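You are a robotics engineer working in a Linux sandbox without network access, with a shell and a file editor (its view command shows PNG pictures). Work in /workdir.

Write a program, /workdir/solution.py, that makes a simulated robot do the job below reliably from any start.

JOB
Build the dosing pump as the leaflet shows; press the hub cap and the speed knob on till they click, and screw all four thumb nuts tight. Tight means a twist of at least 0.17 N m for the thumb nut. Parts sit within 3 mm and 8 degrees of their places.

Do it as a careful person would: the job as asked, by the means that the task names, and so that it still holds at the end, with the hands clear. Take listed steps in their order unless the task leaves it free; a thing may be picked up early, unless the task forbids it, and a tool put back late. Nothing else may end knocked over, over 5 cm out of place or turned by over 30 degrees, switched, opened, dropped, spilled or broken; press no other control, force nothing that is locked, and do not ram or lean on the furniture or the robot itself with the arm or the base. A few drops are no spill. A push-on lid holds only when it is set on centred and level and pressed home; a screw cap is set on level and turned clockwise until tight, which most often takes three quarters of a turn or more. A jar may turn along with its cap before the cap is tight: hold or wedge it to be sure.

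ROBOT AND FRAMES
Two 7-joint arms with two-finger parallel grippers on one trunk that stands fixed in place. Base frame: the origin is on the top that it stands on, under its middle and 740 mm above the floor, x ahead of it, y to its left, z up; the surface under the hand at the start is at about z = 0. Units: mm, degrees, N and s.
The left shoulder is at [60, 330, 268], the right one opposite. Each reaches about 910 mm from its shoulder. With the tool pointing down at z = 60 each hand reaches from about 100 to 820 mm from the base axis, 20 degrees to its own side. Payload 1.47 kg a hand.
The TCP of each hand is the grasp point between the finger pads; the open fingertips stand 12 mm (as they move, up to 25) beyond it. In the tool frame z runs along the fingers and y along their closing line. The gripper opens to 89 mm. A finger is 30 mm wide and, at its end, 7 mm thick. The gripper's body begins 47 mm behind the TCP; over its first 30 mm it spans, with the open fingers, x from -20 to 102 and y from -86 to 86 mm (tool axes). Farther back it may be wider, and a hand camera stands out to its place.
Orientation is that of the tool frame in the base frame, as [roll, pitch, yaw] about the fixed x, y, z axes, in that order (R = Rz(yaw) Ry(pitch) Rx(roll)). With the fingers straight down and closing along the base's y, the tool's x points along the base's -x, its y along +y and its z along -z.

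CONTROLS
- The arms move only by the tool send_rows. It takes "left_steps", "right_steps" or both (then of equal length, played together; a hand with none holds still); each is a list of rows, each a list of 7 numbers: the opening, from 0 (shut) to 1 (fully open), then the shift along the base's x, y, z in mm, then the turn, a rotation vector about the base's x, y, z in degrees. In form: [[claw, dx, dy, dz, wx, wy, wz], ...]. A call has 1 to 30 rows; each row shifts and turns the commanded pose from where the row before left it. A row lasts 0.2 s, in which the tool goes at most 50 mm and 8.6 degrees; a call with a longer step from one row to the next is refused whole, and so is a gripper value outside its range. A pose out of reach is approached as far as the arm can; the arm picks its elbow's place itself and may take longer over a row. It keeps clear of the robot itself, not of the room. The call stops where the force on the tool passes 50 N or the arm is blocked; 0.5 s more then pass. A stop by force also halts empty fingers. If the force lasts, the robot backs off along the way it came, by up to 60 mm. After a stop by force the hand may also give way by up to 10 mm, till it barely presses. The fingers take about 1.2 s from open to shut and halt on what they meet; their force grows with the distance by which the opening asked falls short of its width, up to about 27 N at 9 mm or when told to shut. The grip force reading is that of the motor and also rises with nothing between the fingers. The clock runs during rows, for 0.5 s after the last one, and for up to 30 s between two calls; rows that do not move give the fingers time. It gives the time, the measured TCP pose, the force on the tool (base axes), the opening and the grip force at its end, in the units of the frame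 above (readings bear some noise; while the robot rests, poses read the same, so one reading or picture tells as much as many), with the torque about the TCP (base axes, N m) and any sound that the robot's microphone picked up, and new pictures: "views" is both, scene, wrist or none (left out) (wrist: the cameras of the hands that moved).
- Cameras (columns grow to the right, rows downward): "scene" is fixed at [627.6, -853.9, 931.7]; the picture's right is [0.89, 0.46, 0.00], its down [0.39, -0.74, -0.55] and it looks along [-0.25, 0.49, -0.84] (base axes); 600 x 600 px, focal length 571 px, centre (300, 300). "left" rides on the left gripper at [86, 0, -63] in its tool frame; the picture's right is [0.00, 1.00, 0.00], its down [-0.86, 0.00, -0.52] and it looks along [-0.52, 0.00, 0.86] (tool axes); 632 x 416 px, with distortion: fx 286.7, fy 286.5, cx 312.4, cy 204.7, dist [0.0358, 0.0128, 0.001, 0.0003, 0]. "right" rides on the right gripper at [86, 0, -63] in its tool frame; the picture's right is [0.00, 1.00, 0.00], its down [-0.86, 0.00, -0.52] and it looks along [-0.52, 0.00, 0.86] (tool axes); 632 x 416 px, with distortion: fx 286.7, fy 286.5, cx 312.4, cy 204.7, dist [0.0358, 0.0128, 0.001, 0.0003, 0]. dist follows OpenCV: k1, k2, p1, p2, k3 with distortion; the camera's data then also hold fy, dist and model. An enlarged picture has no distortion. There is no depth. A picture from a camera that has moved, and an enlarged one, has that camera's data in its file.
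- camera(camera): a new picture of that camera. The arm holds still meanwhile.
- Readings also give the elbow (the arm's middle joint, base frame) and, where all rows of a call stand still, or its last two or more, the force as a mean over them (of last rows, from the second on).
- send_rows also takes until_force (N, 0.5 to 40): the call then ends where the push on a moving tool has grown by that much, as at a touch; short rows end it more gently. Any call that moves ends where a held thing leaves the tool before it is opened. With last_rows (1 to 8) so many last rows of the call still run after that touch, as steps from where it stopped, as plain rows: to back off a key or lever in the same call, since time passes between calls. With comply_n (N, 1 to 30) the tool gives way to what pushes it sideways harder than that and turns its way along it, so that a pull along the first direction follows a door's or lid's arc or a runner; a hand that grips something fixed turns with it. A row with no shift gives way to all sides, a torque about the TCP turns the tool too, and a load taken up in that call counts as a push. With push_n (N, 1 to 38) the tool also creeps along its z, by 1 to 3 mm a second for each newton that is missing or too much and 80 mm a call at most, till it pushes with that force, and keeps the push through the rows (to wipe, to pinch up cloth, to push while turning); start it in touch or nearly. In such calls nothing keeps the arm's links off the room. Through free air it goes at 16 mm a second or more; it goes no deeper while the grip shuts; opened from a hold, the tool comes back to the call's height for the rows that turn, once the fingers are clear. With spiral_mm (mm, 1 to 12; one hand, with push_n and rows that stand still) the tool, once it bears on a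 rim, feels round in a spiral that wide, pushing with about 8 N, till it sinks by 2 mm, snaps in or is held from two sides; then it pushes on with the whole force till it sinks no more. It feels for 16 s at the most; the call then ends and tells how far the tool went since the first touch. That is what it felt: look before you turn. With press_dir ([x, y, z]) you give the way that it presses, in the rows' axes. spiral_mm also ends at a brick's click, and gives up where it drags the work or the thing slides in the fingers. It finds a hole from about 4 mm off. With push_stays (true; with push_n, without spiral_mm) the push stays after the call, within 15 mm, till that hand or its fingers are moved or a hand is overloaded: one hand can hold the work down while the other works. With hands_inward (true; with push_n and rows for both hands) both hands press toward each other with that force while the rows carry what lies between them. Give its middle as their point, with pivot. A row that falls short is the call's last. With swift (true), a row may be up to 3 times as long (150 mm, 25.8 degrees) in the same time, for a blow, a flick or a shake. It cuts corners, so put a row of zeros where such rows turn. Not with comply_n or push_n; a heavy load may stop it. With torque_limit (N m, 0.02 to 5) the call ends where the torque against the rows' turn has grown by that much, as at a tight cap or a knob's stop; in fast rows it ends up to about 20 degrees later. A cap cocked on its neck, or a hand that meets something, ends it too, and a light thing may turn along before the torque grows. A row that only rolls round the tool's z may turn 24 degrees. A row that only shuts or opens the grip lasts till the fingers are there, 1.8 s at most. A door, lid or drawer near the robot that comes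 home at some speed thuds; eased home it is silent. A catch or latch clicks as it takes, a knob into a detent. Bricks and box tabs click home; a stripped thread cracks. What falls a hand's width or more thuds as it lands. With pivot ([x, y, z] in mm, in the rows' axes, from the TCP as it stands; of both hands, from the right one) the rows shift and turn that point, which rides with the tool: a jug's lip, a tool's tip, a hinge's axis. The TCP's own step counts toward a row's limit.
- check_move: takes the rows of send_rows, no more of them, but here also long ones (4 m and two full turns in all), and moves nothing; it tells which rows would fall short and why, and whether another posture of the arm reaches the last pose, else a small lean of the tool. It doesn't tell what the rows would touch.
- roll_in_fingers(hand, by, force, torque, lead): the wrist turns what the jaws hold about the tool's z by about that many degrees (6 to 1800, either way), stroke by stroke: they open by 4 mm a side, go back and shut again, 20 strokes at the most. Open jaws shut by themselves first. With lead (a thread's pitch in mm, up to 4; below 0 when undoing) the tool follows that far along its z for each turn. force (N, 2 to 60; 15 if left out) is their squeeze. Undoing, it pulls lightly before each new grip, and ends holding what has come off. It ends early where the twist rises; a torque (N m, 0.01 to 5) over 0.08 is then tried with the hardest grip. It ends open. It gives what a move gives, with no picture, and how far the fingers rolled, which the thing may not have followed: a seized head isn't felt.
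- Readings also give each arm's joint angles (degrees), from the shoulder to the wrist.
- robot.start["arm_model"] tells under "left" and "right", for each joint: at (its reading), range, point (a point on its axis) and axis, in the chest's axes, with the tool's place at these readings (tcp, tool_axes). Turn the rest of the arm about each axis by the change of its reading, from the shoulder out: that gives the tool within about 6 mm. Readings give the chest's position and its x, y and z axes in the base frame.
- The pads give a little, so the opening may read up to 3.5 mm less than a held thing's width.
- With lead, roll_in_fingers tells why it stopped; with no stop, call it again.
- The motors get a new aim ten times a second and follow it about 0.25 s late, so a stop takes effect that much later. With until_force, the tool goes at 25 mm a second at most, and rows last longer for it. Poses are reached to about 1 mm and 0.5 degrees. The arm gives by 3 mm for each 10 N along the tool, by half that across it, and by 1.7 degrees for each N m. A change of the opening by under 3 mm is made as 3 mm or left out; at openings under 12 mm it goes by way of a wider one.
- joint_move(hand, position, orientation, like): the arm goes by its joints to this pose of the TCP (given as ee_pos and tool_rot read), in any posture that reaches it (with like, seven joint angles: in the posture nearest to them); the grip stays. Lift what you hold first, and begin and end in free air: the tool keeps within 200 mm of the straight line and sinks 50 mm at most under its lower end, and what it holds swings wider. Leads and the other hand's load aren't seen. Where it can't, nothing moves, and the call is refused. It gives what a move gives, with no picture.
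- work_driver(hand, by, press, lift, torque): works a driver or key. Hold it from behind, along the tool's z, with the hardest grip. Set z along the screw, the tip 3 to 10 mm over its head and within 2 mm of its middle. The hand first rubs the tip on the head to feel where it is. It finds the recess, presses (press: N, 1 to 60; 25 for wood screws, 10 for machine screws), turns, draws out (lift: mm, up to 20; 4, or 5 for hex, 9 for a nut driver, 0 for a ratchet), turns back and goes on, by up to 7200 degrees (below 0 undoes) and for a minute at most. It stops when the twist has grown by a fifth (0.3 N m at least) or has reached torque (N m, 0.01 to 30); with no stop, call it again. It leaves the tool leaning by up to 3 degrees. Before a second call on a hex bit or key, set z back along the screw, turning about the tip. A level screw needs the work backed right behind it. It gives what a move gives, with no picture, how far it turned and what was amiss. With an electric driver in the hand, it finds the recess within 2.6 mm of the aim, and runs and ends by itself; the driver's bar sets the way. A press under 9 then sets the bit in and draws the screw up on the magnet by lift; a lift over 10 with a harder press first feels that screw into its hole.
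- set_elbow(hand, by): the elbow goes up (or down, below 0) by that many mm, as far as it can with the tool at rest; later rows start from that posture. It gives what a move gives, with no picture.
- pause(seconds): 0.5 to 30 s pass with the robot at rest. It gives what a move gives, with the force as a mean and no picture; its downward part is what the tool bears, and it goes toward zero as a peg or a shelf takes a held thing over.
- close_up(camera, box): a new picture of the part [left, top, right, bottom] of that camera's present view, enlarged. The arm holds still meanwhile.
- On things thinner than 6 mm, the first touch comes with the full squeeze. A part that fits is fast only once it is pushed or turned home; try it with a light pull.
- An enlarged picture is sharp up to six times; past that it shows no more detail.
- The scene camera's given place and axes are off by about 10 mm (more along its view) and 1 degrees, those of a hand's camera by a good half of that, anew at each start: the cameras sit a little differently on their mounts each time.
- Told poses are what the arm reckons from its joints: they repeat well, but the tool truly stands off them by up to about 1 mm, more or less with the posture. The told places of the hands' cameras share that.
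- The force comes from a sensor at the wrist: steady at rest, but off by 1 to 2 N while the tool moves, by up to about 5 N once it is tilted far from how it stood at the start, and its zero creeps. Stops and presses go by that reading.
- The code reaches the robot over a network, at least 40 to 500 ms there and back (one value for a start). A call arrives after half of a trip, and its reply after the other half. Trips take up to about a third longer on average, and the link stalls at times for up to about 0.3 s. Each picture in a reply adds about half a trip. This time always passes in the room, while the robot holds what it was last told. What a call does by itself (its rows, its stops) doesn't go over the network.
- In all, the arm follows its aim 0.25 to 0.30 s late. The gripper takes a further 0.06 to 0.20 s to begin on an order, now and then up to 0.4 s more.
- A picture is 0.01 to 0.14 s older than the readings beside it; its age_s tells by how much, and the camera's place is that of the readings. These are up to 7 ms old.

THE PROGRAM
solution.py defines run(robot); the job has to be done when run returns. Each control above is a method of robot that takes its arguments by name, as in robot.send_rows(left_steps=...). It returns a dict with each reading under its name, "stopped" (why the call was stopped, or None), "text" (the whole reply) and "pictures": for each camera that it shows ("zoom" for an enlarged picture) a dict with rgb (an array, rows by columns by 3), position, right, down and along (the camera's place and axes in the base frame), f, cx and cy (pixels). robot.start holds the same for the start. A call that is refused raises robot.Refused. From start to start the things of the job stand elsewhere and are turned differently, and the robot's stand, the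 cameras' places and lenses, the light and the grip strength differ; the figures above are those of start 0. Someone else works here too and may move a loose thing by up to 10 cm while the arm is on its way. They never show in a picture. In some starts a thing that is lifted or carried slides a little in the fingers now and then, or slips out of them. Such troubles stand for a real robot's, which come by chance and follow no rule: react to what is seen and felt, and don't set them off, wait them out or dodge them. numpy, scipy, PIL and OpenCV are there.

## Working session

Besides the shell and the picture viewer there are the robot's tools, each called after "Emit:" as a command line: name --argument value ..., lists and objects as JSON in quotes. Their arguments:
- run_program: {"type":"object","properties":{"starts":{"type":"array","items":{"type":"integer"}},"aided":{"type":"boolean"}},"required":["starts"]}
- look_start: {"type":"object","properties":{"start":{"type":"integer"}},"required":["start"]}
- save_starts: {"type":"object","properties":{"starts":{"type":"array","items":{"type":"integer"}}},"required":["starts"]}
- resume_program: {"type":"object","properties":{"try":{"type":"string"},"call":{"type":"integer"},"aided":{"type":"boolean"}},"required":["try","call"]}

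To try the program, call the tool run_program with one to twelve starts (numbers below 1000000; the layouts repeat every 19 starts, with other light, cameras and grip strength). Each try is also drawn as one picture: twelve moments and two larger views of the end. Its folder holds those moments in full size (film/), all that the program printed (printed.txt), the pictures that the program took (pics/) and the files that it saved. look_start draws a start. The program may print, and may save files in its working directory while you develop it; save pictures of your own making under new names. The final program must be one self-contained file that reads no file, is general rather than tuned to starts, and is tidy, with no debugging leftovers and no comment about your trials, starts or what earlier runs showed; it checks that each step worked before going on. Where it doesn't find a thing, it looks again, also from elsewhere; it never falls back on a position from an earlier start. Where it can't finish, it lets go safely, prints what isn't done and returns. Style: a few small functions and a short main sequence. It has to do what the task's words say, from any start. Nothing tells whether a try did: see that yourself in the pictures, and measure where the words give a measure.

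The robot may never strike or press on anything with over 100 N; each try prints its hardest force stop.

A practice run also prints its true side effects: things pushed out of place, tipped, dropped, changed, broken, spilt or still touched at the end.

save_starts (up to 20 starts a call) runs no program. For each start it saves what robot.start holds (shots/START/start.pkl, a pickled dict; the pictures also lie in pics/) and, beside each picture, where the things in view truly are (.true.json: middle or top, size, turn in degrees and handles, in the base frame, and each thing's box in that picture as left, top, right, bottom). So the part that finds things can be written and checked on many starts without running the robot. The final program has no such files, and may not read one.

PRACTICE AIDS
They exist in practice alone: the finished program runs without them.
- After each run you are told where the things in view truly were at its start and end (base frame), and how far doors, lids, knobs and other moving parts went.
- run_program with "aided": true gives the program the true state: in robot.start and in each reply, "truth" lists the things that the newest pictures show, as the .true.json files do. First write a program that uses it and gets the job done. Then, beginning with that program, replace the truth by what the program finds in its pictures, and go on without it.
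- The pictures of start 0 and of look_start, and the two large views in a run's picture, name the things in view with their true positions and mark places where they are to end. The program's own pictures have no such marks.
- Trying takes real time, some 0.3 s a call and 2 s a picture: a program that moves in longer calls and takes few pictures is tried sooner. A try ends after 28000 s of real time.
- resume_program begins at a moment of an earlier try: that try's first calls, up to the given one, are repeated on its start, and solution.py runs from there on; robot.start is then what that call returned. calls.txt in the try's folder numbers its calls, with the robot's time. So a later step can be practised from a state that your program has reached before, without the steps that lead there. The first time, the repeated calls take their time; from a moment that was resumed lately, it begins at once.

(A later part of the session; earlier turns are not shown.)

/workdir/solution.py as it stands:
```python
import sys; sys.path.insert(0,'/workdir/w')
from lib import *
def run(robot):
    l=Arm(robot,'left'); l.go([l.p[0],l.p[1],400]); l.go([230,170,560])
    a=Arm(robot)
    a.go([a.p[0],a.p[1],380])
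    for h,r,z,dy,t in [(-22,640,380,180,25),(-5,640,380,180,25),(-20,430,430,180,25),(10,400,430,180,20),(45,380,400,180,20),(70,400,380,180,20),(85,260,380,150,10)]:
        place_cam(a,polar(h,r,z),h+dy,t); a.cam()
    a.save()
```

View /workdir/w/m1.png

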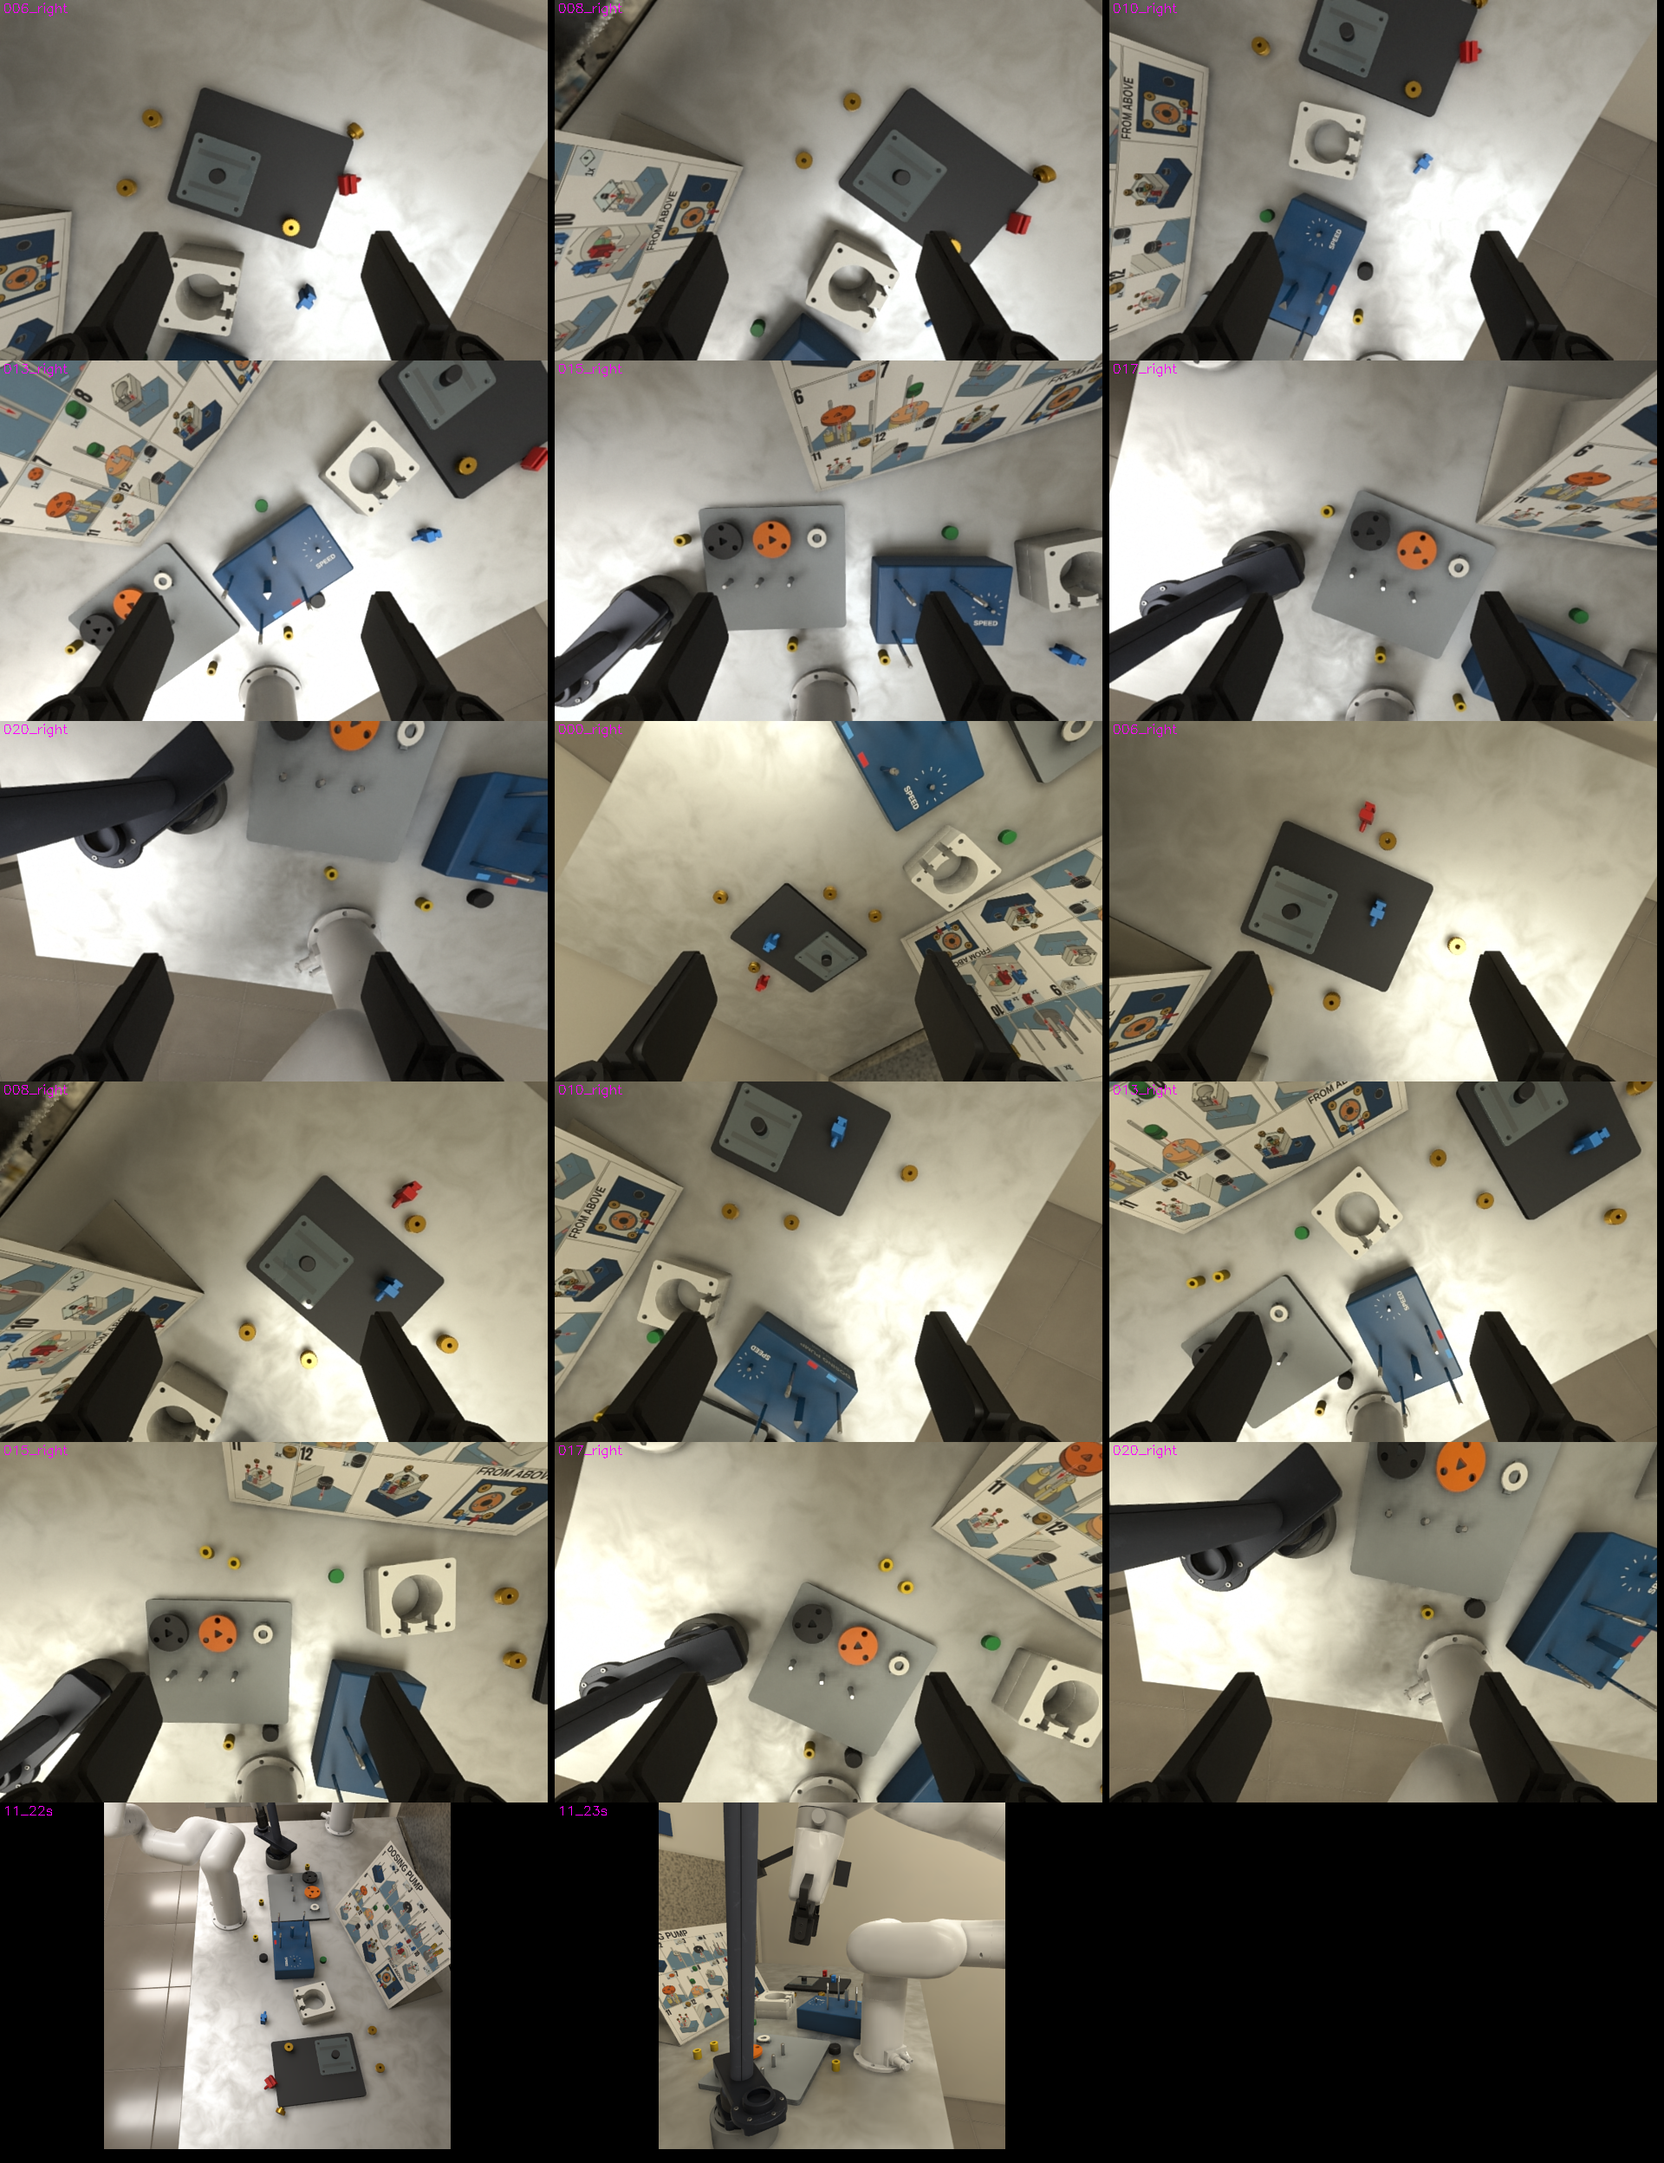

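```bash
cd /workdir; sed -i 's/^def run(robot):/def run(robot):\n    sys.stdout=open("log.txt","w",buffering=1)/' solution.py
```

```text
(no output)
```

Emit:
run_program --starts '[0,1,2,3,5,6,7,8,9,10,12,13]' --aided true

```text
start 0: the program ran to its end; ended at 27 s after 17 calls; force stops 0; side effects: none; picture: runs/005_start0/film.png
truly, at the start (base frame, mm): pump motor middle [307.0, -331.0, 69.0], turned -59.0 degrees; thrust washer middle [318.0, -79.0, 22.0], turned -48.0 degrees; drive disc middle [221.0, 29.0, 25.0], turned -48.0 degrees; roller pin middle [169.0, -18.0, 22.0], turned -48.0 degrees; roller middle [297.0, 39.0, 10.0], turned -30.0 degrees; roller pin middle [202.0, -55.0, 22.0], turned -48.0 degrees; roller middle [409.0, -272.0, 10.0], turned 71.0 degrees; roller pin middle [235.0, -92.0, 22.0], turned -48.0 degrees; roller middle [417.0, -180.0, 10.0], turned -148.0 degrees; keeper disc middle [271.0, -27.0, 24.0], turned -48.0 degrees; track housing middle [534.0, -311.0, 28.0], turned -115.0 degrees; inlet fitting middle [509.0, -541.0, 15.0], turned -129.0 degrees; outlet fitting middle [733.0, -569.0, 15.0], turned 27.0 degrees; pump cover middle [666.0, -399.0, 30.0], turned -41.0 degrees; speed knob middle [456.0, -390.0, 9.0], turned 128.0 degrees; thumb nut middle [783.0, -539.0, 8.0], turned -49.0 degrees
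truly, at the end (base frame, mm): pump motor middle [307.0, -331.0, 69.0], turned -59.0 degrees; thrust washer middle [318.0, -79.0, 22.0], turned -48.0 degrees; drive disc middle [221.0, 29.0, 25.0], turned -48.0 degrees; roller pin middle [169.0, -18.0, 22.0], turned -48.0 degrees; roller middle [297.0, 39.0, 10.0], turned -30.0 degrees; roller pin middle [202.0, -55.0, 22.0], turned -48.0 degrees; roller middle [409.0, -272.0, 10.0], turned 71.0 degrees; roller pin middle [235.0, -92.0, 22.0], turned -48.0 degrees; roller middle [417.0, -180.0, 10.0], turned -148.0 degrees; keeper disc middle [271.0, -27.0, 24.0], turned -48.0 degrees; track housing middle [534.0, -311.0, 28.0], turned -115.0 degrees; inlet fitting middle [509.0, -541.0, 15.0], turned -129.0 degrees; outlet fitting middle [733.0, -569.0, 15.0], turned 27.0 degrees; pump cover middle [666.0, -399.0, 30.0], turned -41.0 degrees; hub cap middle [145.0, -267.0, 7.0], turned 65.0 degrees; speed knob middle [456.0, -390.0, 9.0], turned 128.0 degrees

start 1: the program ran to its end; ended at 22 s after 17 calls; force stops 0; side effects: none; picture: runs/005_start1/film.png
truly, at the start (base frame, mm): pump motor middle [333.0, -313.0, 69.0], turned 81.0 degrees; thrust washer middle [297.0, -108.0, 22.0], turned -48.0 degrees; drive disc middle [200.0, 0.0, 25.0], turned -48.0 degrees; roller pin middle [148.0, -47.0, 22.0], turned -48.0 degrees; roller middle [367.0, -73.0, 9.0], turned 132.0 degrees; roller pin middle [181.0, -85.0, 22.0], turned -48.0 degrees; roller middle [91.0, 16.0, 10.0], turned -9.0 degrees; roller pin middle [215.0, -122.0, 22.0], turned -48.0 degrees; roller middle [444.0, -175.0, 10.0], turned 81.0 degrees; keeper disc middle [250.0, -56.0, 24.0], turned -48.0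 degrees; track housing middle [454.0, -440.0, 28.0], turned 133.0 degrees; inlet fitting middle [596.0, -342.0, 15.0], turned 126.0 degrees; outlet fitting middle [633.0, -583.0, 27.0], turned 164.0 degrees; pump cover middle [635.0, -458.0, 30.0], turned -45.0 degrees; thumb nut middle [753.0, -446.0, 8.0], turned -43.0 degrees; thumb nut middle [478.0, -566.0, 8.0], turned -62.0 degrees
truly, at the end (base frame, mm): pump motor middle [333.0, -313.0, 69.0], turned 81.0 degrees; thrust washer middle [297.0, -108.0, 22.0], turned -48.0 degrees; drive disc middle [200.0, 0.0, 25.0], turned -48.0 degrees; roller pin middle [148.0, -47.0, 22.0], turned -48.0 degrees; roller middle [367.0, -73.0, 9.0], turned 132.0 degrees; roller pin middle [181.0, -85.0, 22.0], turned -48.0 degrees; roller middle [91.0, 16.0, 10.0], turned -9.0 degrees; roller pin middle [215.0, -122.0, 22.0], turned -48.0 degrees; roller middle [444.0, -175.0, 10.0], turned 81.0 degrees; keeper disc middle [250.0, -56.0, 24.0], turned -48.0 degrees; track housing middle [454.0, -440.0, 28.0], turned 133.0 degrees; inlet fitting middle [596.0, -342.0, 15.0], turned 126.0 degrees; outlet fitting middle [633.0, -583.0, 27.0], turned 164.0 degrees; pump cover middle [635.0, -458.0, 30.0], turned -45.0 degrees; hub cap middle [79.0, -163.0, 7.0], turned 176.0 degrees; speed knob middle [103.0, -209.0, 9.0], turned -165.0 degrees

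start 2: the program ran to its end; ended at 22 s after 17 calls; force stops 0; side effects: none; picture: runs/005_start2/film.png
truly, at the start (base frame, mm): pump motor middle [280.0, -396.0, 69.0], turned -134.0 degrees; thrust washer middle [280.0, -187.0, 22.0], turned -50.0 degrees; drive disc middle [186.0, -77.0, 25.0], turned -50.0 degrees; roller pin middle [133.0, -122.0, 22.0], turned -50.0 degrees; roller middle [185.0, -294.0, 22.0], turned -101.0 degrees; roller pin middle [165.0, -160.0, 22.0], turned -50.0 degrees; roller middle [215.0, -262.0, 22.0], turned 162.0 degrees; roller pin middle [197.0, -198.0, 22.0], turned -50.0 degrees; roller middle [238.0, 29.0, 10.0], turned 17.0 degrees; keeper disc middle [234.0, -134.0, 24.0], turned -50.0 degrees; track housing middle [491.0, -372.0, 28.0], turned 43.0 degrees; inlet fitting middle [464.0, -615.0, 15.0], turned 76.0 degrees; outlet fitting middle [776.0, -582.0, 15.0], turned 40.0 degrees; pump cover middle [659.0, -483.0, 30.0], turned -46.0 degrees; hub cap middle [-12.0, -260.0, 7.0], turned 131.0 degrees; speed knob middle [139.0, 59.0, 9.0], turned 171.0 degrees
truly, at the end (base frame, mm): pump motor middle [280.0, -396.0, 69.0], turned -134.0 degrees; thrust washer middle [280.0, -187.0, 22.0], turned -50.0 degrees; drive disc middle [186.0, -77.0, 25.0], turned -50.0 degrees; roller pin middle [133.0, -122.0, 22.0], turned -50.0 degrees; roller middle [185.0, -294.0, 22.0], turned -101.0 degrees; roller pin middle [165.0, -160.0, 22.0], turned -50.0 degrees; roller middle [215.0, -262.0, 22.0], turned 162.0 degrees; roller pin middle [197.0, -198.0, 22.0], turned -50.0 degrees; roller middle [238.0, 29.0, 10.0], turned 17.0 degrees; keeper disc middle [234.0, -134.0, 24.0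], turned -50.0 degrees; track housing middle [491.0, -372.0, 28.0], turned 43.0 degrees; outlet fitting middle [776.0, -582.0, 15.0], turned 40.0 degrees; pump cover middle [659.0, -483.0, 30.0], turned -46.0 degrees; hub cap middle [-12.0, -260.0, 7.0], turned 131.0 degrees; speed knob middle [139.0, 59.0, 9.0], turned 171.0 degrees; thumb nut middle [427.0, -259.0, 8.0], turned -24.0 degrees

start 3: the program ran to its end; ended at 21 s after 17 calls; force stops 0; side effects: none; picture: runs/005_start3/film.png
truly, at the start (base frame, mm): pump motor middle [337.0, -318.0, 69.0], turned -123.0 degrees; thrust washer middle [285.0, -71.0, 22.0], turned -48.0 degrees; drive disc middle [187.0, 37.0, 25.0], turned -48.0 degrees; roller pin middle [135.0, -11.0, 22.0], turned -48.0 degrees; roller middle [175.0, -236.0, 10.0], turned -180.0 degrees; roller pin middle [169.0, -48.0, 22.0], turned -48.0 degrees; roller middle [272.0, 91.0, 10.0], turned 24.0 degrees; roller pin middle [203.0, -85.0, 22.0], turned -48.0 degrees; roller middle [303.0, -186.0, 10.0], turned 158.0 degrees; keeper disc middle [238.0, -19.0, 24.0], turned -48.0 degrees; track housing middle [483.0, -405.0, 28.0], turned -45.0 degrees; inlet fitting middle [689.0, -484.0, 27.0], turned 125.0 degrees; outlet fitting middle [694.0, -545.0, 27.0], turned 69.0 degrees; pump cover middle [723.0, -388.0, 30.0], turned -50.0 degrees; hub cap middle [323.0, 56.0, 7.0], turned 63.0 degrees; speed knob middle [388.0, -54.0, 9.0], turned 77.0 degrees
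truly, at the end (base frame, mm): pump motor middle [337.0, -318.0, 69.0], turned -123.0 degrees; thrust washer middle [285.0, -71.0, 22.0], turned -48.0 degrees; drive disc middle [187.0, 37.0, 25.0], turned -48.0 degrees; roller pin middle [135.0, -11.0, 22.0], turned -48.0 degrees; roller middle [175.0, -236.0, 10.0], turned -180.0 degrees; roller pin middle [169.0, -48.0, 22.0], turned -48.0 degrees; roller middle [272.0, 91.0, 10.0], turned 24.0 degrees; roller pin middle [203.0, -85.0, 22.0], turned -48.0 degrees; roller middle [303.0, -186.0, 10.0], turned 158.0 degrees; keeper disc middle [238.0, -19.0, 24.0], turned -48.0 degrees; track housing middle [483.0, -405.0, 28.0], turned -45.0 degrees; inlet fitting middle [689.0, -484.0, 27.0], turned 125.0 degrees; outlet fitting middle [694.0, -545.0, 27.0], turned 69.0 degrees; pump cover middle [723.0, -388.0, 30.0], turned -50.0 degrees; hub cap middle [323.0, 56.0, 7.0], turned 63.0 degrees; speed knob middle [388.0, -54.0, 9.0], turned 77.0 degrees

start 5: the program ran to its end; ended at 21 s after 17 calls; force stops 0; side effects: none; picture: runs/005_start5/film.png
truly, at the start (base frame, mm): pump motor middle [500.0, -261.0, 69.0], turned -57.0 degrees; thrust washer middle [339.0, -100.0, 22.0], turned -48.0 degrees; drive disc middle [241.0, 7.0, 25.0], turned -48.0 degrees; roller pin middle [189.0, -40.0, 22.0], turned -48.0 degrees; roller middle [53.0, -88.0, 10.0], turned -5.0 degrees; roller pin middle [223.0, -77.0, 22.0], turned -48.0 degrees; roller middle [276.0, -255.0, 9.0], turned -143.0 degrees; roller pin middle [257.0, -114.0, 22.0], turned -48.0 degrees; roller middle [134.0, -186.0, 10.0], turned -165.0 degrees; keeper disc middle [292.0, -48.0, 24.0], turned -48.0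 degrees; track housing middle [317.0, -305.0, 28.0], turned -133.0 degrees; inlet fitting middle [712.0, -330.0, 15.0], turned -110.0 degrees; outlet fitting middle [588.0, -621.0, 15.0], turned -141.0 degrees; pump cover middle [670.0, -423.0, 30.0], turned -45.0 degrees; hub cap middle [329.0, 36.0, 7.0], turned 107.0 degrees; speed knob middle [170.0, 94.0, 9.0], turned 113.0 degrees
truly, at the end (base frame, mm): pump motor middle [500.0, -261.0, 69.0], turned -57.0 degrees; thrust washer middle [339.0, -100.0, 22.0], turned -48.0 degrees; drive disc middle [241.0, 7.0, 25.0], turned -48.0 degrees; roller pin middle [189.0, -40.0, 22.0], turned -48.0 degrees; roller middle [53.0, -88.0, 10.0], turned -5.0 degrees; roller pin middle [223.0, -77.0, 22.0], turned -48.0 degrees; roller middle [276.0, -255.0, 9.0], turned -143.0 degrees; roller pin middle [257.0, -114.0, 22.0], turned -48.0 degrees; roller middle [134.0, -186.0, 10.0], turned -165.0 degrees; keeper disc middle [292.0, -48.0, 24.0], turned -48.0 degrees; track housing middle [317.0, -305.0, 28.0], turned -133.0 degrees; inlet fitting middle [712.0, -330.0, 15.0], turned -110.0 degrees; outlet fitting middle [588.0, -621.0, 15.0], turned -141.0 degrees; pump cover middle [670.0, -423.0, 30.0], turned -45.0 degrees; hub cap middle [329.0, 36.0, 7.0], turned 107.0 degrees; speed knob middle [170.0, 94.0, 9.0], turned 113.0 degrees

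start 6: the program ran to its end; ended at 24 s after 17 calls; force stops 0; side effects: none; picture: runs/005_start6/film.png
truly, at the start (base frame, mm): pump motor middle [332.0, -304.0, 69.0], turned -45.0 degrees; thrust washer middle [295.0, -90.0, 22.0], turned -41.0 degrees; roller pin middle [140.0, -49.0, 22.0], turned -41.0 degrees; roller middle [114.0, -228.0, 10.0], turned 132.0 degrees; roller pin middle [178.0, -82.0, 22.0], turned -41.0 degrees; roller middle [41.0, -177.0, 10.0], turned -146.0 degrees; roller pin middle [216.0, -114.0, 22.0], turned -41.0 degrees; roller middle [213.0, -306.0, 10.0], turned 35.0 degrees; keeper disc middle [242.0, -45.0, 24.0], turned -41.0 degrees; track housing middle [453.0, -454.0, 28.0], turned 142.0 degrees; inlet fitting middle [799.0, -522.0, 15.0], turned 156.0 degrees; outlet fitting middle [547.0, -319.0, 15.0], turned 77.0 degrees; pump cover middle [616.0, -493.0, 30.0], turned -47.0 degrees; hub cap middle [425.0, -219.0, 7.0], turned 32.0 degrees; speed knob middle [247.0, 37.0, 9.0], turned -29.0 degrees; thumb nut middle [559.0, -661.0, 20.0], turned -57.0 degrees
truly, at the end (base frame, mm): pump motor middle [332.0, -304.0, 69.0], turned -45.0 degrees; thrust washer middle [295.0, -90.0, 22.0], turned -41.0 degrees; drive disc middle [185.0, 4.0, 25.0], turned -41.0 degrees; roller pin middle [140.0, -49.0, 22.0], turned -41.0 degrees; roller middle [114.0, -228.0, 10.0], turned 132.0 degrees; roller pin middle [178.0, -82.0, 22.0], turned -41.0 degrees; roller middle [41.0, -177.0, 10.0], turned -146.0 degrees; roller pin middle [216.0, -114.0, 22.0], turned -41.0 degrees; roller middle [213.0, -306.0, 10.0], turned 35.0 degrees; keeper disc middle [242.0, -45.0, 24.0], turned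 -41.0 degrees; track housing middle [453.0, -454.0, 28.0], turned 142.0 degrees; inlet fitting middle [799.0, -522.0, 15.0], turned 156.0 degrees; outlet fitting middle [547.0, -319.0, 15.0], turned 77.0 degrees; pump cover middle [616.0, -493.0, 30.0], turned -47.0 degrees; hub cap middle [425.0, -219.0, 7.0], turned 32.0 degrees; speed knob middle [247.0, 37.0, 9.0], turned -29.0 degrees

start 7: the program ran to its end; ended at 28 s after 17 calls; force stops 0; side effects: none; picture: runs/005_start7/film.png
truly, at the start (base frame, mm): pump motor middle [387.0, -298.0, 69.0], turned 139.0 degrees; thrust washer middle [276.0, -120.0, 22.0], turned -45.0 degrees; drive disc middle [173.0, -18.0, 25.0], turned -45.0 degrees; roller pin middle [124.0, -67.0, 22.0], turned -45.0 degrees; roller middle [261.0, -173.0, 22.0], turned 92.0 degrees; roller pin middle [159.0, -102.0, 22.0], turned -45.0 degrees; roller middle [39.0, -155.0, 10.0], turned 134.0 degrees; roller pin middle [194.0, -138.0, 22.0], turned -45.0 degrees; roller middle [322.0, -69.0, 10.0], turned 2.0 degrees; keeper disc middle [226.0, -71.0, 24.0], turned -45.0 degrees; track housing middle [219.0, -385.0, 28.0], turned -107.0 degrees; inlet fitting middle [558.0, -361.0, 15.0], turned -92.0 degrees; outlet fitting middle [720.0, -407.0, 15.0], turned -42.0 degrees; pump cover middle [631.0, -461.0, 30.0], turned -44.0 degrees; speed knob middle [127.0, -264.0, 9.0], turned 162.0 degrees; thumb nut middle [668.0, -317.0, 8.0], turned 116.0 degrees
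truly, at the end (base frame, mm): pump motor middle [387.0, -298.0, 69.0], turned 139.0 degrees; thrust washer middle [276.0, -120.0, 22.0], turned -45.0 degrees; drive disc middle [173.0, -18.0, 25.0], turned -45.0 degrees; roller pin middle [124.0, -67.0, 22.0], turned -45.0 degrees; roller middle [261.0, -173.0, 22.0], turned 92.0 degrees; roller pin middle [159.0, -102.0, 22.0], turned -45.0 degrees; roller middle [39.0, -155.0, 10.0], turned 134.0 degrees; roller pin middle [194.0, -138.0, 22.0], turned -45.0 degrees; roller middle [322.0, -69.0, 10.0], turned 2.0 degrees; keeper disc middle [226.0, -71.0, 24.0], turned -45.0 degrees; track housing middle [219.0, -385.0, 28.0], turned -107.0 degrees; inlet fitting middle [558.0, -361.0, 15.0], turned -92.0 degrees; outlet fitting middle [720.0, -407.0, 15.0], turned -42.0 degrees; pump cover middle [631.0, -461.0, 30.0], turned -44.0 degrees; speed knob middle [127.0, -264.0, 9.0], turned 162.0 degrees; thumb nut middle [668.0, -317.0, 8.0], turned 116.0 degrees

start 8: the program ran to its end; ended at 20 s after 17 calls; force stops 0; side effects: none; picture: runs/005_start8/film.png
truly, at the start (base frame, mm): pump motor middle [307.0, -453.0, 69.0], turned -138.0 degrees; thrust washer middle [276.0, -120.0, 22.0], turned -45.0 degrees; drive disc middle [173.0, -18.0, 25.0], turned -45.0 degrees; roller pin middle [124.0, -67.0, 22.0], turned -45.0 degrees; roller middle [88.0, -31.0, 10.0], turned -68.0 degrees; roller pin middle [159.0, -103.0, 22.0], turned -45.0 degrees; roller middle [387.0, -124.0, 10.0], turned -65.0 degrees; roller pin middle [194.0, -138.0, 22.0], turned -45.0 degrees; roller middle [103.0, -219.0, 10.0], turned 121.0 degrees; keeper disc middle [226.0, -71.0, 24.0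], turned -45.0 degrees; track housing middle [481.0, -284.0, 28.0], turned -68.0 degrees; inlet fitting middle [665.0, -319.0, 15.0], turned 76.0 degrees; outlet fitting middle [400.0, -529.0, 15.0], turned -46.0 degrees; pump cover middle [599.0, -500.0, 30.0], turned -43.0 degrees; hub cap middle [379.0, -193.0, 7.0], turned 45.0 degrees; speed knob middle [441.0, -399.0, 9.0], turned 163.0 degrees
truly, at the end (base frame, mm): pump motor middle [307.0, -453.0, 69.0], turned -138.0 degrees; thrust washer middle [276.0, -120.0, 22.0], turned -45.0 degrees; drive disc middle [173.0, -18.0, 25.0], turned -45.0 degrees; roller pin middle [124.0, -67.0, 22.0], turned -45.0 degrees; roller middle [88.0, -31.0, 10.0], turned -68.0 degrees; roller pin middle [159.0, -103.0, 22.0], turned -45.0 degrees; roller middle [387.0, -124.0, 10.0], turned -65.0 degrees; roller pin middle [194.0, -138.0, 22.0], turned -45.0 degrees; roller middle [103.0, -219.0, 10.0], turned 121.0 degrees; keeper disc middle [226.0, -71.0, 24.0], turned -45.0 degrees; track housing middle [481.0, -284.0, 28.0], turned -68.0 degrees; inlet fitting middle [665.0, -319.0, 15.0], turned 76.0 degrees; outlet fitting middle [400.0, -529.0, 15.0], turned -46.0 degrees; pump cover middle [599.0, -500.0, 30.0], turned -43.0 degrees; hub cap middle [379.0, -193.0, 7.0], turned 45.0 degrees; speed knob middle [441.0, -399.0, 9.0], turned 163.0 degrees

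start 9: the program ran to its end; ended at 24 s after 17 calls; force stops 0; side effects: none; picture: runs/005_start9/film.png
truly, at the start (base frame, mm): pump motor middle [274.0, -403.0, 69.0], turned 23.0 degrees; thrust washer middle [276.0, -120.0, 22.0], turned -45.0 degrees; drive disc middle [173.0, -18.0, 25.0], turned -45.0 degrees; roller pin middle [124.0, -67.0, 22.0], turned -45.0 degrees; roller middle [280.0, 7.0, 10.0], turned -24.0 degrees; roller pin middle [159.0, -102.0, 22.0], turned -45.0 degrees; roller middle [313.0, -44.0, 10.0], turned -134.0 degrees; roller pin middle [194.0, -138.0, 22.0], turned -45.0 degrees; roller middle [85.0, -195.0, 10.0], turned -81.0 degrees; keeper disc middle [226.0, -71.0, 24.0], turned -45.0 degrees; track housing middle [511.0, -319.0, 28.0], turned 71.0 degrees; inlet fitting middle [722.0, -569.0, 15.0], turned 26.0 degrees; outlet fitting middle [782.0, -479.0, 9.0], turned -63.0 degrees; pump cover middle [635.0, -458.0, 30.0], turned -45.0 degrees; hub cap middle [263.0, 64.0, 7.0], turned 13.0 degrees; speed knob middle [375.0, -124.0, 9.0], turned -127.0 degrees
truly, at the end (base frame, mm): pump motor middle [274.0, -403.0, 69.0], turned 23.0 degrees; thrust washer middle [276.0, -120.0, 22.0], turned -45.0 degrees; drive disc middle [173.0, -18.0, 25.0], turned -45.0 degrees; roller pin middle [124.0, -67.0, 22.0], turned -45.0 degrees; roller middle [280.0, 7.0, 10.0], turned -24.0 degrees; roller pin middle [159.0, -102.0, 22.0], turned -45.0 degrees; roller middle [313.0, -44.0, 10.0], turned -134.0 degrees; roller pin middle [194.0, -138.0, 22.0], turned -45.0 degrees; roller middle [85.0, -195.0, 10.0], turned -81.0 degrees; keeper disc middle [226.0, -71.0, 24.0], turned -45.0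 degrees; track housing middle [511.0, -319.0, 28.0], turned 71.0 degrees; inlet fitting middle [722.0, -569.0, 15.0], turned 26.0 degrees; outlet fitting middle [782.0, -479.0, 9.0], turned -63.0 degrees; pump cover middle [635.0, -458.0, 30.0], turned -45.0 degrees; hub cap middle [263.0, 64.0, 7.0], turned 13.0 degrees; speed knob middle [375.0, -124.0, 9.0], turned -127.0 degrees

start 10: the program ran to its end; ended at 24 s after 17 calls; force stops 0; side effects: none; picture: runs/005_start10/film.png
truly, at the start (base frame, mm): pump motor middle [332.0, -304.0, 69.0], turned -45.0 degrees; thrust washer middle [276.0, -120.0, 22.0], turned -45.0 degrees; drive disc middle [173.0, -18.0, 25.0], turned -45.0 degrees; roller middle [187.0, 73.0, 10.0], turned -53.0 degrees; roller pin middle [159.0, -102.0, 22.0], turned -45.0 degrees; roller middle [147.0, -258.0, 9.0], turned -53.0 degrees; roller pin middle [194.0, -138.0, 22.0], turned -45.0 degrees; roller middle [124.0, -225.0, 10.0], turned 179.0 degrees; keeper disc middle [226.0, -71.0, 24.0], turned -45.0 degrees; track housing middle [452.0, -418.0, 28.0], turned -41.0 degrees; inlet fitting middle [735.0, -423.0, 15.0], turned -152.0 degrees; outlet fitting middle [363.0, -514.0, 15.0], turned 99.0 degrees; pump cover middle [654.0, -449.0, 30.0], turned -47.0 degrees; hub cap middle [196.0, -388.0, 7.0], turned 175.0 degrees; speed knob middle [395.0, -179.0, 9.0], turned 33.0 degrees; thumb nut middle [762.0, -551.0, 8.0], turned -59.0 degrees
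truly, at the end (base frame, mm): pump motor middle [332.0, -304.0, 69.0], turned -45.0 degrees; thrust washer middle [276.0, -120.0, 22.0], turned -45.0 degrees; drive disc middle [173.0, -18.0, 25.0], turned -45.0 degrees; roller pin middle [124.0, -67.0, 22.0], turned -45.0 degrees; roller middle [187.0, 73.0, 10.0], turned -53.0 degrees; roller pin middle [159.0, -102.0, 22.0], turned -45.0 degrees; roller middle [147.0, -258.0, 9.0], turned -53.0 degrees; roller pin middle [194.0, -138.0, 22.0], turned -45.0 degrees; roller middle [124.0, -225.0, 10.0], turned 179.0 degrees; keeper disc middle [226.0, -71.0, 24.0], turned -45.0 degrees; track housing middle [452.0, -418.0, 28.0], turned -41.0 degrees; inlet fitting middle [735.0, -423.0, 15.0], turned -152.0 degrees; outlet fitting middle [363.0, -514.0, 15.0], turned 99.0 degrees; pump cover middle [654.0, -449.0, 30.0], turned -47.0 degrees; hub cap middle [196.0, -388.0, 7.0], turned 175.0 degrees; speed knob middle [395.0, -179.0, 9.0], turned 33.0 degrees

start 12: the program ran to its end; ended at 25 s after 17 calls; force stops 0; side effects: none; picture: runs/005_start12/film.png
truly, at the start (base frame, mm): pump motor middle [280.0, -359.0, 69.0], turned 128.0 degrees; thrust washer middle [270.0, -124.0, 22.0], turned -46.0 degrees; drive disc middle [170.0, -19.0, 25.0], turned -46.0 degrees; roller pin middle [119.0, -67.0, 22.0], turned -46.0 degrees; roller middle [110.0, 48.0, 10.0], turned 27.0 degrees; roller pin middle [154.0, -104.0, 22.0], turned -46.0 degrees; roller pin middle [188.0, -140.0, 22.0], turned -46.0 degrees; roller middle [49.0, -206.0, 10.0], turned -110.0 degrees; keeper disc middle [221.0, -73.0, 24.0], turned -46.0 degrees; track housing middle [447.0, -441.0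, 28.0], turned -46.0 degrees; inlet fitting middle [771.0, -519.0, 9.0], turned -130.0 degrees; outlet fitting middle [511.0, -634.0, 15.0], turned 105.0 degrees; pump cover middle [668.0, -413.0, 30.0], turned -42.0 degrees; hub cap middle [533.0, -404.0, 7.0], turned 174.0 degrees; speed knob middle [418.0, -159.0, 9.0], turned 172.0 degrees; thumb nut middle [620.0, -490.0, 20.0], turned -46.0 degrees
truly, at the end (base frame, mm): pump motor middle [280.0, -359.0, 69.0], turned 128.0 degrees; thrust washer middle [270.0, -124.0, 22.0], turned -46.0 degrees; drive disc middle [170.0, -19.0, 25.0], turned -46.0 degrees; roller pin middle [119.0, -67.0, 22.0], turned -46.0 degrees; roller middle [110.0, 48.0, 10.0], turned 27.0 degrees; roller pin middle [154.0, -104.0, 22.0], turned -46.0 degrees; roller middle [79.0, -9.0, 9.0], turned 45.0 degrees; roller pin middle [188.0, -140.0, 22.0], turned -46.0 degrees; roller middle [49.0, -206.0, 10.0], turned -110.0 degrees; keeper disc middle [221.0, -73.0, 24.0], turned -46.0 degrees; track housing middle [447.0, -441.0, 28.0], turned -46.0 degrees; inlet fitting middle [771.0, -519.0, 9.0], turned -130.0 degrees; outlet fitting middle [511.0, -634.0, 15.0], turned 105.0 degrees; pump cover middle [668.0, -413.0, 30.0], turned -42.0 degrees; hub cap middle [533.0, -404.0, 7.0], turned 174.0 degrees; speed knob middle [418.0, -159.0, 9.0], turned 172.0 degrees

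start 13: the program ran to its end; ended at 23 s after 17 calls; force stops 0; side effects: none; picture: runs/005_start13/film.png
truly, at the start (base frame, mm): pump motor middle [322.0, -295.0, 69.0], turned -45.0 degrees; thrust washer middle [266.0, -88.0, 22.0], turned -45.0 degrees; drive disc middle [164.0, 14.0, 25.0], turned -45.0 degrees; roller middle [187.0, -296.0, 10.0], turned -63.0 degrees; roller middle [199.0, -336.0, 10.0], turned -138.0 degrees; roller middle [300.0, -114.0, 22.0], turned -19.0 degrees; keeper disc middle [217.0, -39.0, 24.0], turned -45.0 degrees; track housing middle [474.0, -403.0, 28.0], turned -32.0 degrees; inlet fitting middle [508.0, -558.0, 27.0], turned 113.0 degrees; outlet fitting middle [598.0, -333.0, 15.0], turned 56.0 degrees; pump cover middle [635.0, -458.0, 30.0], turned -45.0 degrees; hub cap middle [355.0, 43.0, 7.0], turned -164.0 degrees; speed knob middle [82.0, -68.0, 21.0], turned -42.0 degrees; thumb nut middle [807.0, -527.0, 8.0], turned 139.0 degrees; thumb nut middle [546.0, -263.0, 8.0], turned -141.0 degrees; thumb nut middle [670.0, -619.0, 8.0], turned 93.0 degrees
truly, at the end (base frame, mm): pump motor middle [322.0, -295.0, 69.0], turned -45.0 degrees; thrust washer middle [266.0, -88.0, 22.0], turned -45.0 degrees; drive disc middle [164.0, 14.0, 25.0], turned -45.0 degrees; roller pin middle [114.0, -35.0, 22.0], turned -45.0 degrees; roller middle [187.0, -296.0, 10.0], turned -63.0 degrees; roller pin middle [149.0, -70.0, 22.0], turned -45.0 degrees; roller middle [199.0, -336.0, 10.0], turned -138.0 degrees; roller pin middle [185.0, -106.0, 22.0], turned -45.0 degrees; roller middle [300.0, -114.0, 22.0], turned -19.0 degrees; keeper disc middle [217.0, -39.0, 24.0], turned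 -45.0 degrees; track housing middle [474.0, -403.0, 28.0], turned -32.0 degrees; inlet fitting middle [508.0, -558.0, 27.0], turned 113.0 degrees; outlet fitting middle [598.0, -333.0, 15.0], turned 56.0 degrees; pump cover middle [635.0, -458.0, 30.0], turned -45.0 degrees; hub cap middle [355.0, 43.0, 7.0], turned -164.0 degrees; speed knob middle [82.0, -68.0, 21.0], turned -42.0 degrees
```

Emit:
run_program --starts '[14,15,16,17,18]' --aided true

```text
start 14: the program ran to its end; ended at 25 s after 17 calls; force stops 0; side effects: none; picture: runs/006_start14/film.png
truly, at the start (base frame, mm): pump motor middle [322.0, -311.0, 69.0], turned -49.0 degrees; thrust washer middle [276.0, -120.0, 22.0], turned -45.0 degrees; drive disc middle [173.0, -18.0, 25.0], turned -45.0 degrees; roller middle [325.0, -148.0, 10.0], turned 71.0 degrees; roller middle [363.0, -165.0, 10.0], turned -81.0 degrees; keeper disc middle [226.0, -71.0, 24.0], turned -45.0 degrees; track housing middle [455.0, -456.0, 28.0], turned -48.0 degrees; inlet fitting middle [639.0, -333.0, 15.0], turned 148.0 degrees; outlet fitting middle [615.0, -567.0, 27.0], turned -135.0 degrees; pump cover middle [634.0, -479.0, 30.0], turned -43.0 degrees; hub cap middle [173.0, -168.0, 19.0], turned -42.0 degrees; thumb nut middle [559.0, -396.0, 8.0], turned -69.0 degrees; thumb nut middle [523.0, -312.0, 8.0], turned -51.0 degrees; thumb nut middle [720.0, -528.0, 20.0], turned -40.0 degrees; thumb nut middle [709.0, -627.0, 8.0], turned 26.0 degrees; dosing pump leaflet middle [487.0, -70.0, 133.0], turned -44.0 degrees
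truly, at the end (base frame, mm): pump motor middle [322.0, -311.0, 69.0], turned -49.0 degrees; thrust washer middle [276.0, -120.0, 22.0], turned -45.0 degrees; drive disc middle [173.0, -18.0, 25.0], turned -45.0 degrees; roller pin middle [124.0, -67.0, 22.0], turned -45.0 degrees; roller middle [88.0, -2.0, 10.0], turned 50.0 degrees; roller pin middle [159.0, -102.0, 22.0], turned -45.0 degrees; roller middle [325.0, -148.0, 10.0], turned 71.0 degrees; roller pin middle [194.0, -138.0, 22.0], turned -45.0 degrees; roller middle [363.0, -165.0, 10.0], turned -81.0 degrees; keeper disc middle [226.0, -71.0, 24.0], turned -45.0 degrees; track housing middle [455.0, -456.0, 28.0], turned -48.0 degrees; inlet fitting middle [639.0, -333.0, 15.0], turned 148.0 degrees; outlet fitting middle [615.0, -567.0, 27.0], turned -135.0 degrees; pump cover middle [634.0, -479.0, 30.0], turned -43.0 degrees; hub cap middle [173.0, -168.0, 19.0], turned -42.0 degrees; speed knob middle [219.0, -371.0, 9.0], turned -55.0 degrees

start 15: the program ran to its end; ended at 24 s after 17 calls; force stops 0; side effects: none; picture: runs/006_start15/film.png
truly, at the start (base frame, mm): pump motor middle [354.0, -285.0, 69.0], turned -70.0 degrees; thrust washer middle [276.0, -120.0, 22.0], turned -45.0 degrees; drive disc middle [173.0, -18.0, 25.0], turned -45.0 degrees; roller middle [318.0, -77.0, 10.0], turned 102.0 degrees; roller middle [288.0, -2.0, 10.0], turned -158.0 degrees; keeper disc middle [226.0, -71.0, 24.0], turned -45.0 degrees; track housing middle [436.0, -475.0, 28.0], turned -43.0 degrees; inlet fitting middle [764.0, -588.0, 9.0], turned -97.0 degrees; outlet fitting middle [566.0, -686.0, 27.0], turned -89.0 degrees; pump cover middle [627.0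, -543.0, 30.0], turned -55.0 degrees; hub cap middle [406.0, -105.0, 7.0], turned -123.0 degrees; speed knob middle [241.0, 29.0, 9.0], turned 94.0 degrees; thumb nut middle [521.0, -373.0, 8.0], turned -70.0 degrees; thumb nut middle [725.0, -406.0, 8.0], turned -44.0 degrees; thumb nut middle [629.0, -703.0, 8.0], turned 168.0 degrees; thumb nut middle [706.0, -362.0, 8.0], turned 87.0 degrees
truly, at the end (base frame, mm): pump motor middle [354.0, -285.0, 69.0], turned -70.0 degrees; thrust washer middle [276.0, -120.0, 22.0], turned -45.0 degrees; drive disc middle [173.0, -18.0, 25.0], turned -45.0 degrees; roller pin middle [124.0, -67.0, 22.0], turned -45.0 degrees; roller middle [318.0, -77.0, 10.0], turned 102.0 degrees; roller pin middle [159.0, -102.0, 22.0], turned -45.0 degrees; roller middle [288.0, -2.0, 10.0], turned -158.0 degrees; roller pin middle [194.0, -138.0, 22.0], turned -45.0 degrees; roller middle [57.0, -173.0, 10.0], turned 6.0 degrees; keeper disc middle [226.0, -71.0, 24.0], turned -45.0 degrees; track housing middle [436.0, -475.0, 28.0], turned -43.0 degrees; inlet fitting middle [764.0, -588.0, 9.0], turned -97.0 degrees; outlet fitting middle [566.0, -686.0, 27.0], turned -89.0 degrees; pump cover middle [627.0, -543.0, 30.0], turned -55.0 degrees; hub cap middle [406.0, -105.0, 7.0], turned -123.0 degrees; speed knob middle [241.0, 29.0, 9.0], turned 94.0 degrees

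start 16: the program ran to its end; ended at 21 s after 17 calls; force stops 0; side effects: none; picture: runs/006_start16/film.png
truly, at the start (base frame, mm): pump motor middle [308.0, -358.0, 69.0], turned 47.0 degrees; thrust washer middle [276.0, -120.0, 22.0], turned -45.0 degrees; drive disc middle [173.0, -18.0, 25.0], turned -45.0 degrees; roller pin middle [124.0, -67.0, 22.0], turned -45.0 degrees; roller middle [392.0, -198.0, 10.0], turned 126.0 degrees; roller pin middle [159.0, -102.0, 22.0], turned -45.0 degrees; roller middle [168.0, -289.0, 10.0], turned -130.0 degrees; roller pin middle [194.0, -138.0, 22.0], turned -45.0 degrees; roller middle [303.0, -226.0, 10.0], turned 59.0 degrees; keeper disc middle [226.0, -71.0, 24.0], turned -45.0 degrees; track housing middle [430.0, -473.0, 28.0], turned 44.0 degrees; inlet fitting middle [585.0, -334.0, 15.0], turned -93.0 degrees; outlet fitting middle [787.0, -570.0, 9.0], turned -125.0 degrees; pump cover middle [683.0, -468.0, 30.0], turned -50.0 degrees; hub cap middle [227.0, 71.0, 7.0], turned -164.0 degrees; speed knob middle [73.0, -217.0, 9.0], turned -98.0 degrees
truly, at the end (base frame, mm): pump motor middle [308.0, -358.0, 69.0], turned 47.0 degrees; thrust washer middle [276.0, -120.0, 22.0], turned -45.0 degrees; drive disc middle [173.0, -18.0, 25.0], turned -45.0 degrees; roller pin middle [124.0, -67.0, 22.0], turned -45.0 degrees; roller middle [392.0, -198.0, 10.0], turned 126.0 degrees; roller pin middle [159.0, -102.0, 22.0], turned -45.0 degrees; roller middle [168.0, -289.0, 10.0], turned -130.0 degrees; roller pin middle [194.0, -138.0, 22.0], turned -45.0 degrees; roller middle [303.0, -226.0, 10.0], turned 59.0 degrees; keeper disc middle [226.0, -71.0, 24.0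], turned -45.0 degrees; inlet fitting middle [585.0, -334.0, 15.0], turned -93.0 degrees; outlet fitting middle [787.0, -570.0, 9.0], turned -125.0 degrees; pump cover middle [683.0, -468.0, 30.0], turned -50.0 degrees; hub cap middle [227.0, 71.0, 7.0], turned -164.0 degrees; speed knob middle [73.0, -217.0, 9.0], turned -98.0 degrees; thumb nut middle [487.0, -327.0, 8.0], turned -141.0 degrees

start 17: the program ran to its end; ended at 26 s after 17 calls; force stops 0; side effects: none; picture: runs/006_start17/film.png
truly, at the start (base frame, mm): pump motor middle [342.0, -306.0, 69.0], turned -44.0 degrees; thrust washer middle [253.0, -114.0, 22.0], turned -45.0 degrees; drive disc middle [151.0, -11.0, 25.0], turned -45.0 degrees; roller pin middle [101.0, -60.0, 22.0], turned -45.0 degrees; roller middle [25.0, -170.0, 10.0], turned 108.0 degrees; roller pin middle [136.0, -96.0, 22.0], turned -45.0 degrees; roller middle [90.0, -221.0, 10.0], turned -21.0 degrees; roller pin middle [171.0, -131.0, 22.0], turned -45.0 degrees; roller middle [299.0, -446.0, 10.0], turned -3.0 degrees; keeper disc middle [203.0, -64.0, 24.0], turned -45.0 degrees; track housing middle [469.0, -426.0, 28.0], turned 30.0 degrees; inlet fitting middle [804.0, -517.0, 15.0], turned 112.0 degrees; outlet fitting middle [515.0, -689.0, 15.0], turned -29.0 degrees; pump cover middle [603.0, -496.0, 30.0], turned -45.0 degrees; hub cap middle [165.0, -225.0, 19.0], turned -49.0 degrees; speed knob middle [211.0, -355.0, 9.0], turned 160.0 degrees
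truly, at the end (base frame, mm): pump motor middle [342.0, -306.0, 69.0], turned -44.0 degrees; thrust washer middle [253.0, -114.0, 22.0], turned -45.0 degrees; drive disc middle [151.0, -11.0, 25.0], turned -45.0 degrees; roller pin middle [101.0, -60.0, 22.0], turned -45.0 degrees; roller middle [25.0, -170.0, 10.0], turned 108.0 degrees; roller pin middle [136.0, -96.0, 22.0], turned -45.0 degrees; roller middle [90.0, -221.0, 10.0], turned -21.0 degrees; roller pin middle [171.0, -131.0, 22.0], turned -45.0 degrees; roller middle [299.0, -446.0, 10.0], turned -3.0 degrees; keeper disc middle [203.0, -64.0, 24.0], turned -45.0 degrees; track housing middle [469.0, -426.0, 28.0], turned 30.0 degrees; inlet fitting middle [804.0, -517.0, 15.0], turned 112.0 degrees; outlet fitting middle [515.0, -689.0, 15.0], turned -29.0 degrees; pump cover middle [603.0, -496.0, 30.0], turned -45.0 degrees; hub cap middle [165.0, -225.0, 19.0], turned -49.0 degrees; speed knob middle [211.0, -355.0, 9.0], turned 160.0 degrees

start 18: the program ran to its end; ended at 20 s after 17 calls; force stops 0; side effects: none; picture: runs/006_start18/film.png
truly, at the start (base frame, mm): pump motor middle [337.0, -289.0, 69.0], turned 15.0 degrees; thrust washer middle [226.0, -132.0, 22.0], turned -44.0 degrees; drive disc middle [122.0, -31.0, 25.0], turned -44.0 degrees; roller pin middle [73.0, -82.0, 22.0], turned -44.0 degrees; roller middle [358.0, -86.0, 10.0], turned 58.0 degrees; roller pin middle [109.0, -116.0, 22.0], turned -44.0 degrees; roller middle [217.0, -380.0, 10.0], turned -58.0 degrees; roller pin middle [145.0, -151.0, 22.0], turned -44.0 degrees; roller middle [290.0, -94.0, 9.0], turned 124.0 degrees; keeper disc middle [176.0, -83.0, 24.0],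 turned -44.0 degrees; track housing middle [413.0, -460.0, 28.0], turned -52.0 degrees; inlet fitting middle [678.0, -615.0, 15.0], turned 173.0 degrees; outlet fitting middle [514.0, -674.0, 15.0], turned -110.0 degrees; pump cover middle [628.0, -463.0, 30.0], turned -46.0 degrees; speed knob middle [291.0, 13.0, 9.0], turned -109.0 degrees; thumb nut middle [563.0, -536.0, 20.0], turned -155.0 degrees
truly, at the end (base frame, mm): pump motor middle [337.0, -289.0, 69.0], turned 15.0 degrees; thrust washer middle [226.0, -132.0, 22.0], turned -44.0 degrees; drive disc middle [122.0, -31.0, 25.0], turned -44.0 degrees; roller pin middle [73.0, -82.0, 22.0], turned -44.0 degrees; roller middle [358.0, -86.0, 10.0], turned 58.0 degrees; roller pin middle [109.0, -116.0, 22.0], turned -44.0 degrees; roller middle [217.0, -380.0, 10.0], turned -58.0 degrees; roller pin middle [145.0, -151.0, 22.0], turned -44.0 degrees; roller middle [290.0, -94.0, 9.0], turned 124.0 degrees; keeper disc middle [176.0, -83.0, 24.0], turned -44.0 degrees; track housing middle [413.0, -460.0, 28.0], turned -52.0 degrees; inlet fitting middle [678.0, -615.0, 15.0], turned 173.0 degrees; outlet fitting middle [514.0, -674.0, 15.0], turned -110.0 degrees; pump cover middle [628.0, -463.0, 30.0], turned -46.0 degrees; hub cap middle [34.0, -217.0, 7.0], turned -177.0 degrees; speed knob middle [291.0, 13.0, 9.0], turned -109.0 degrees
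```

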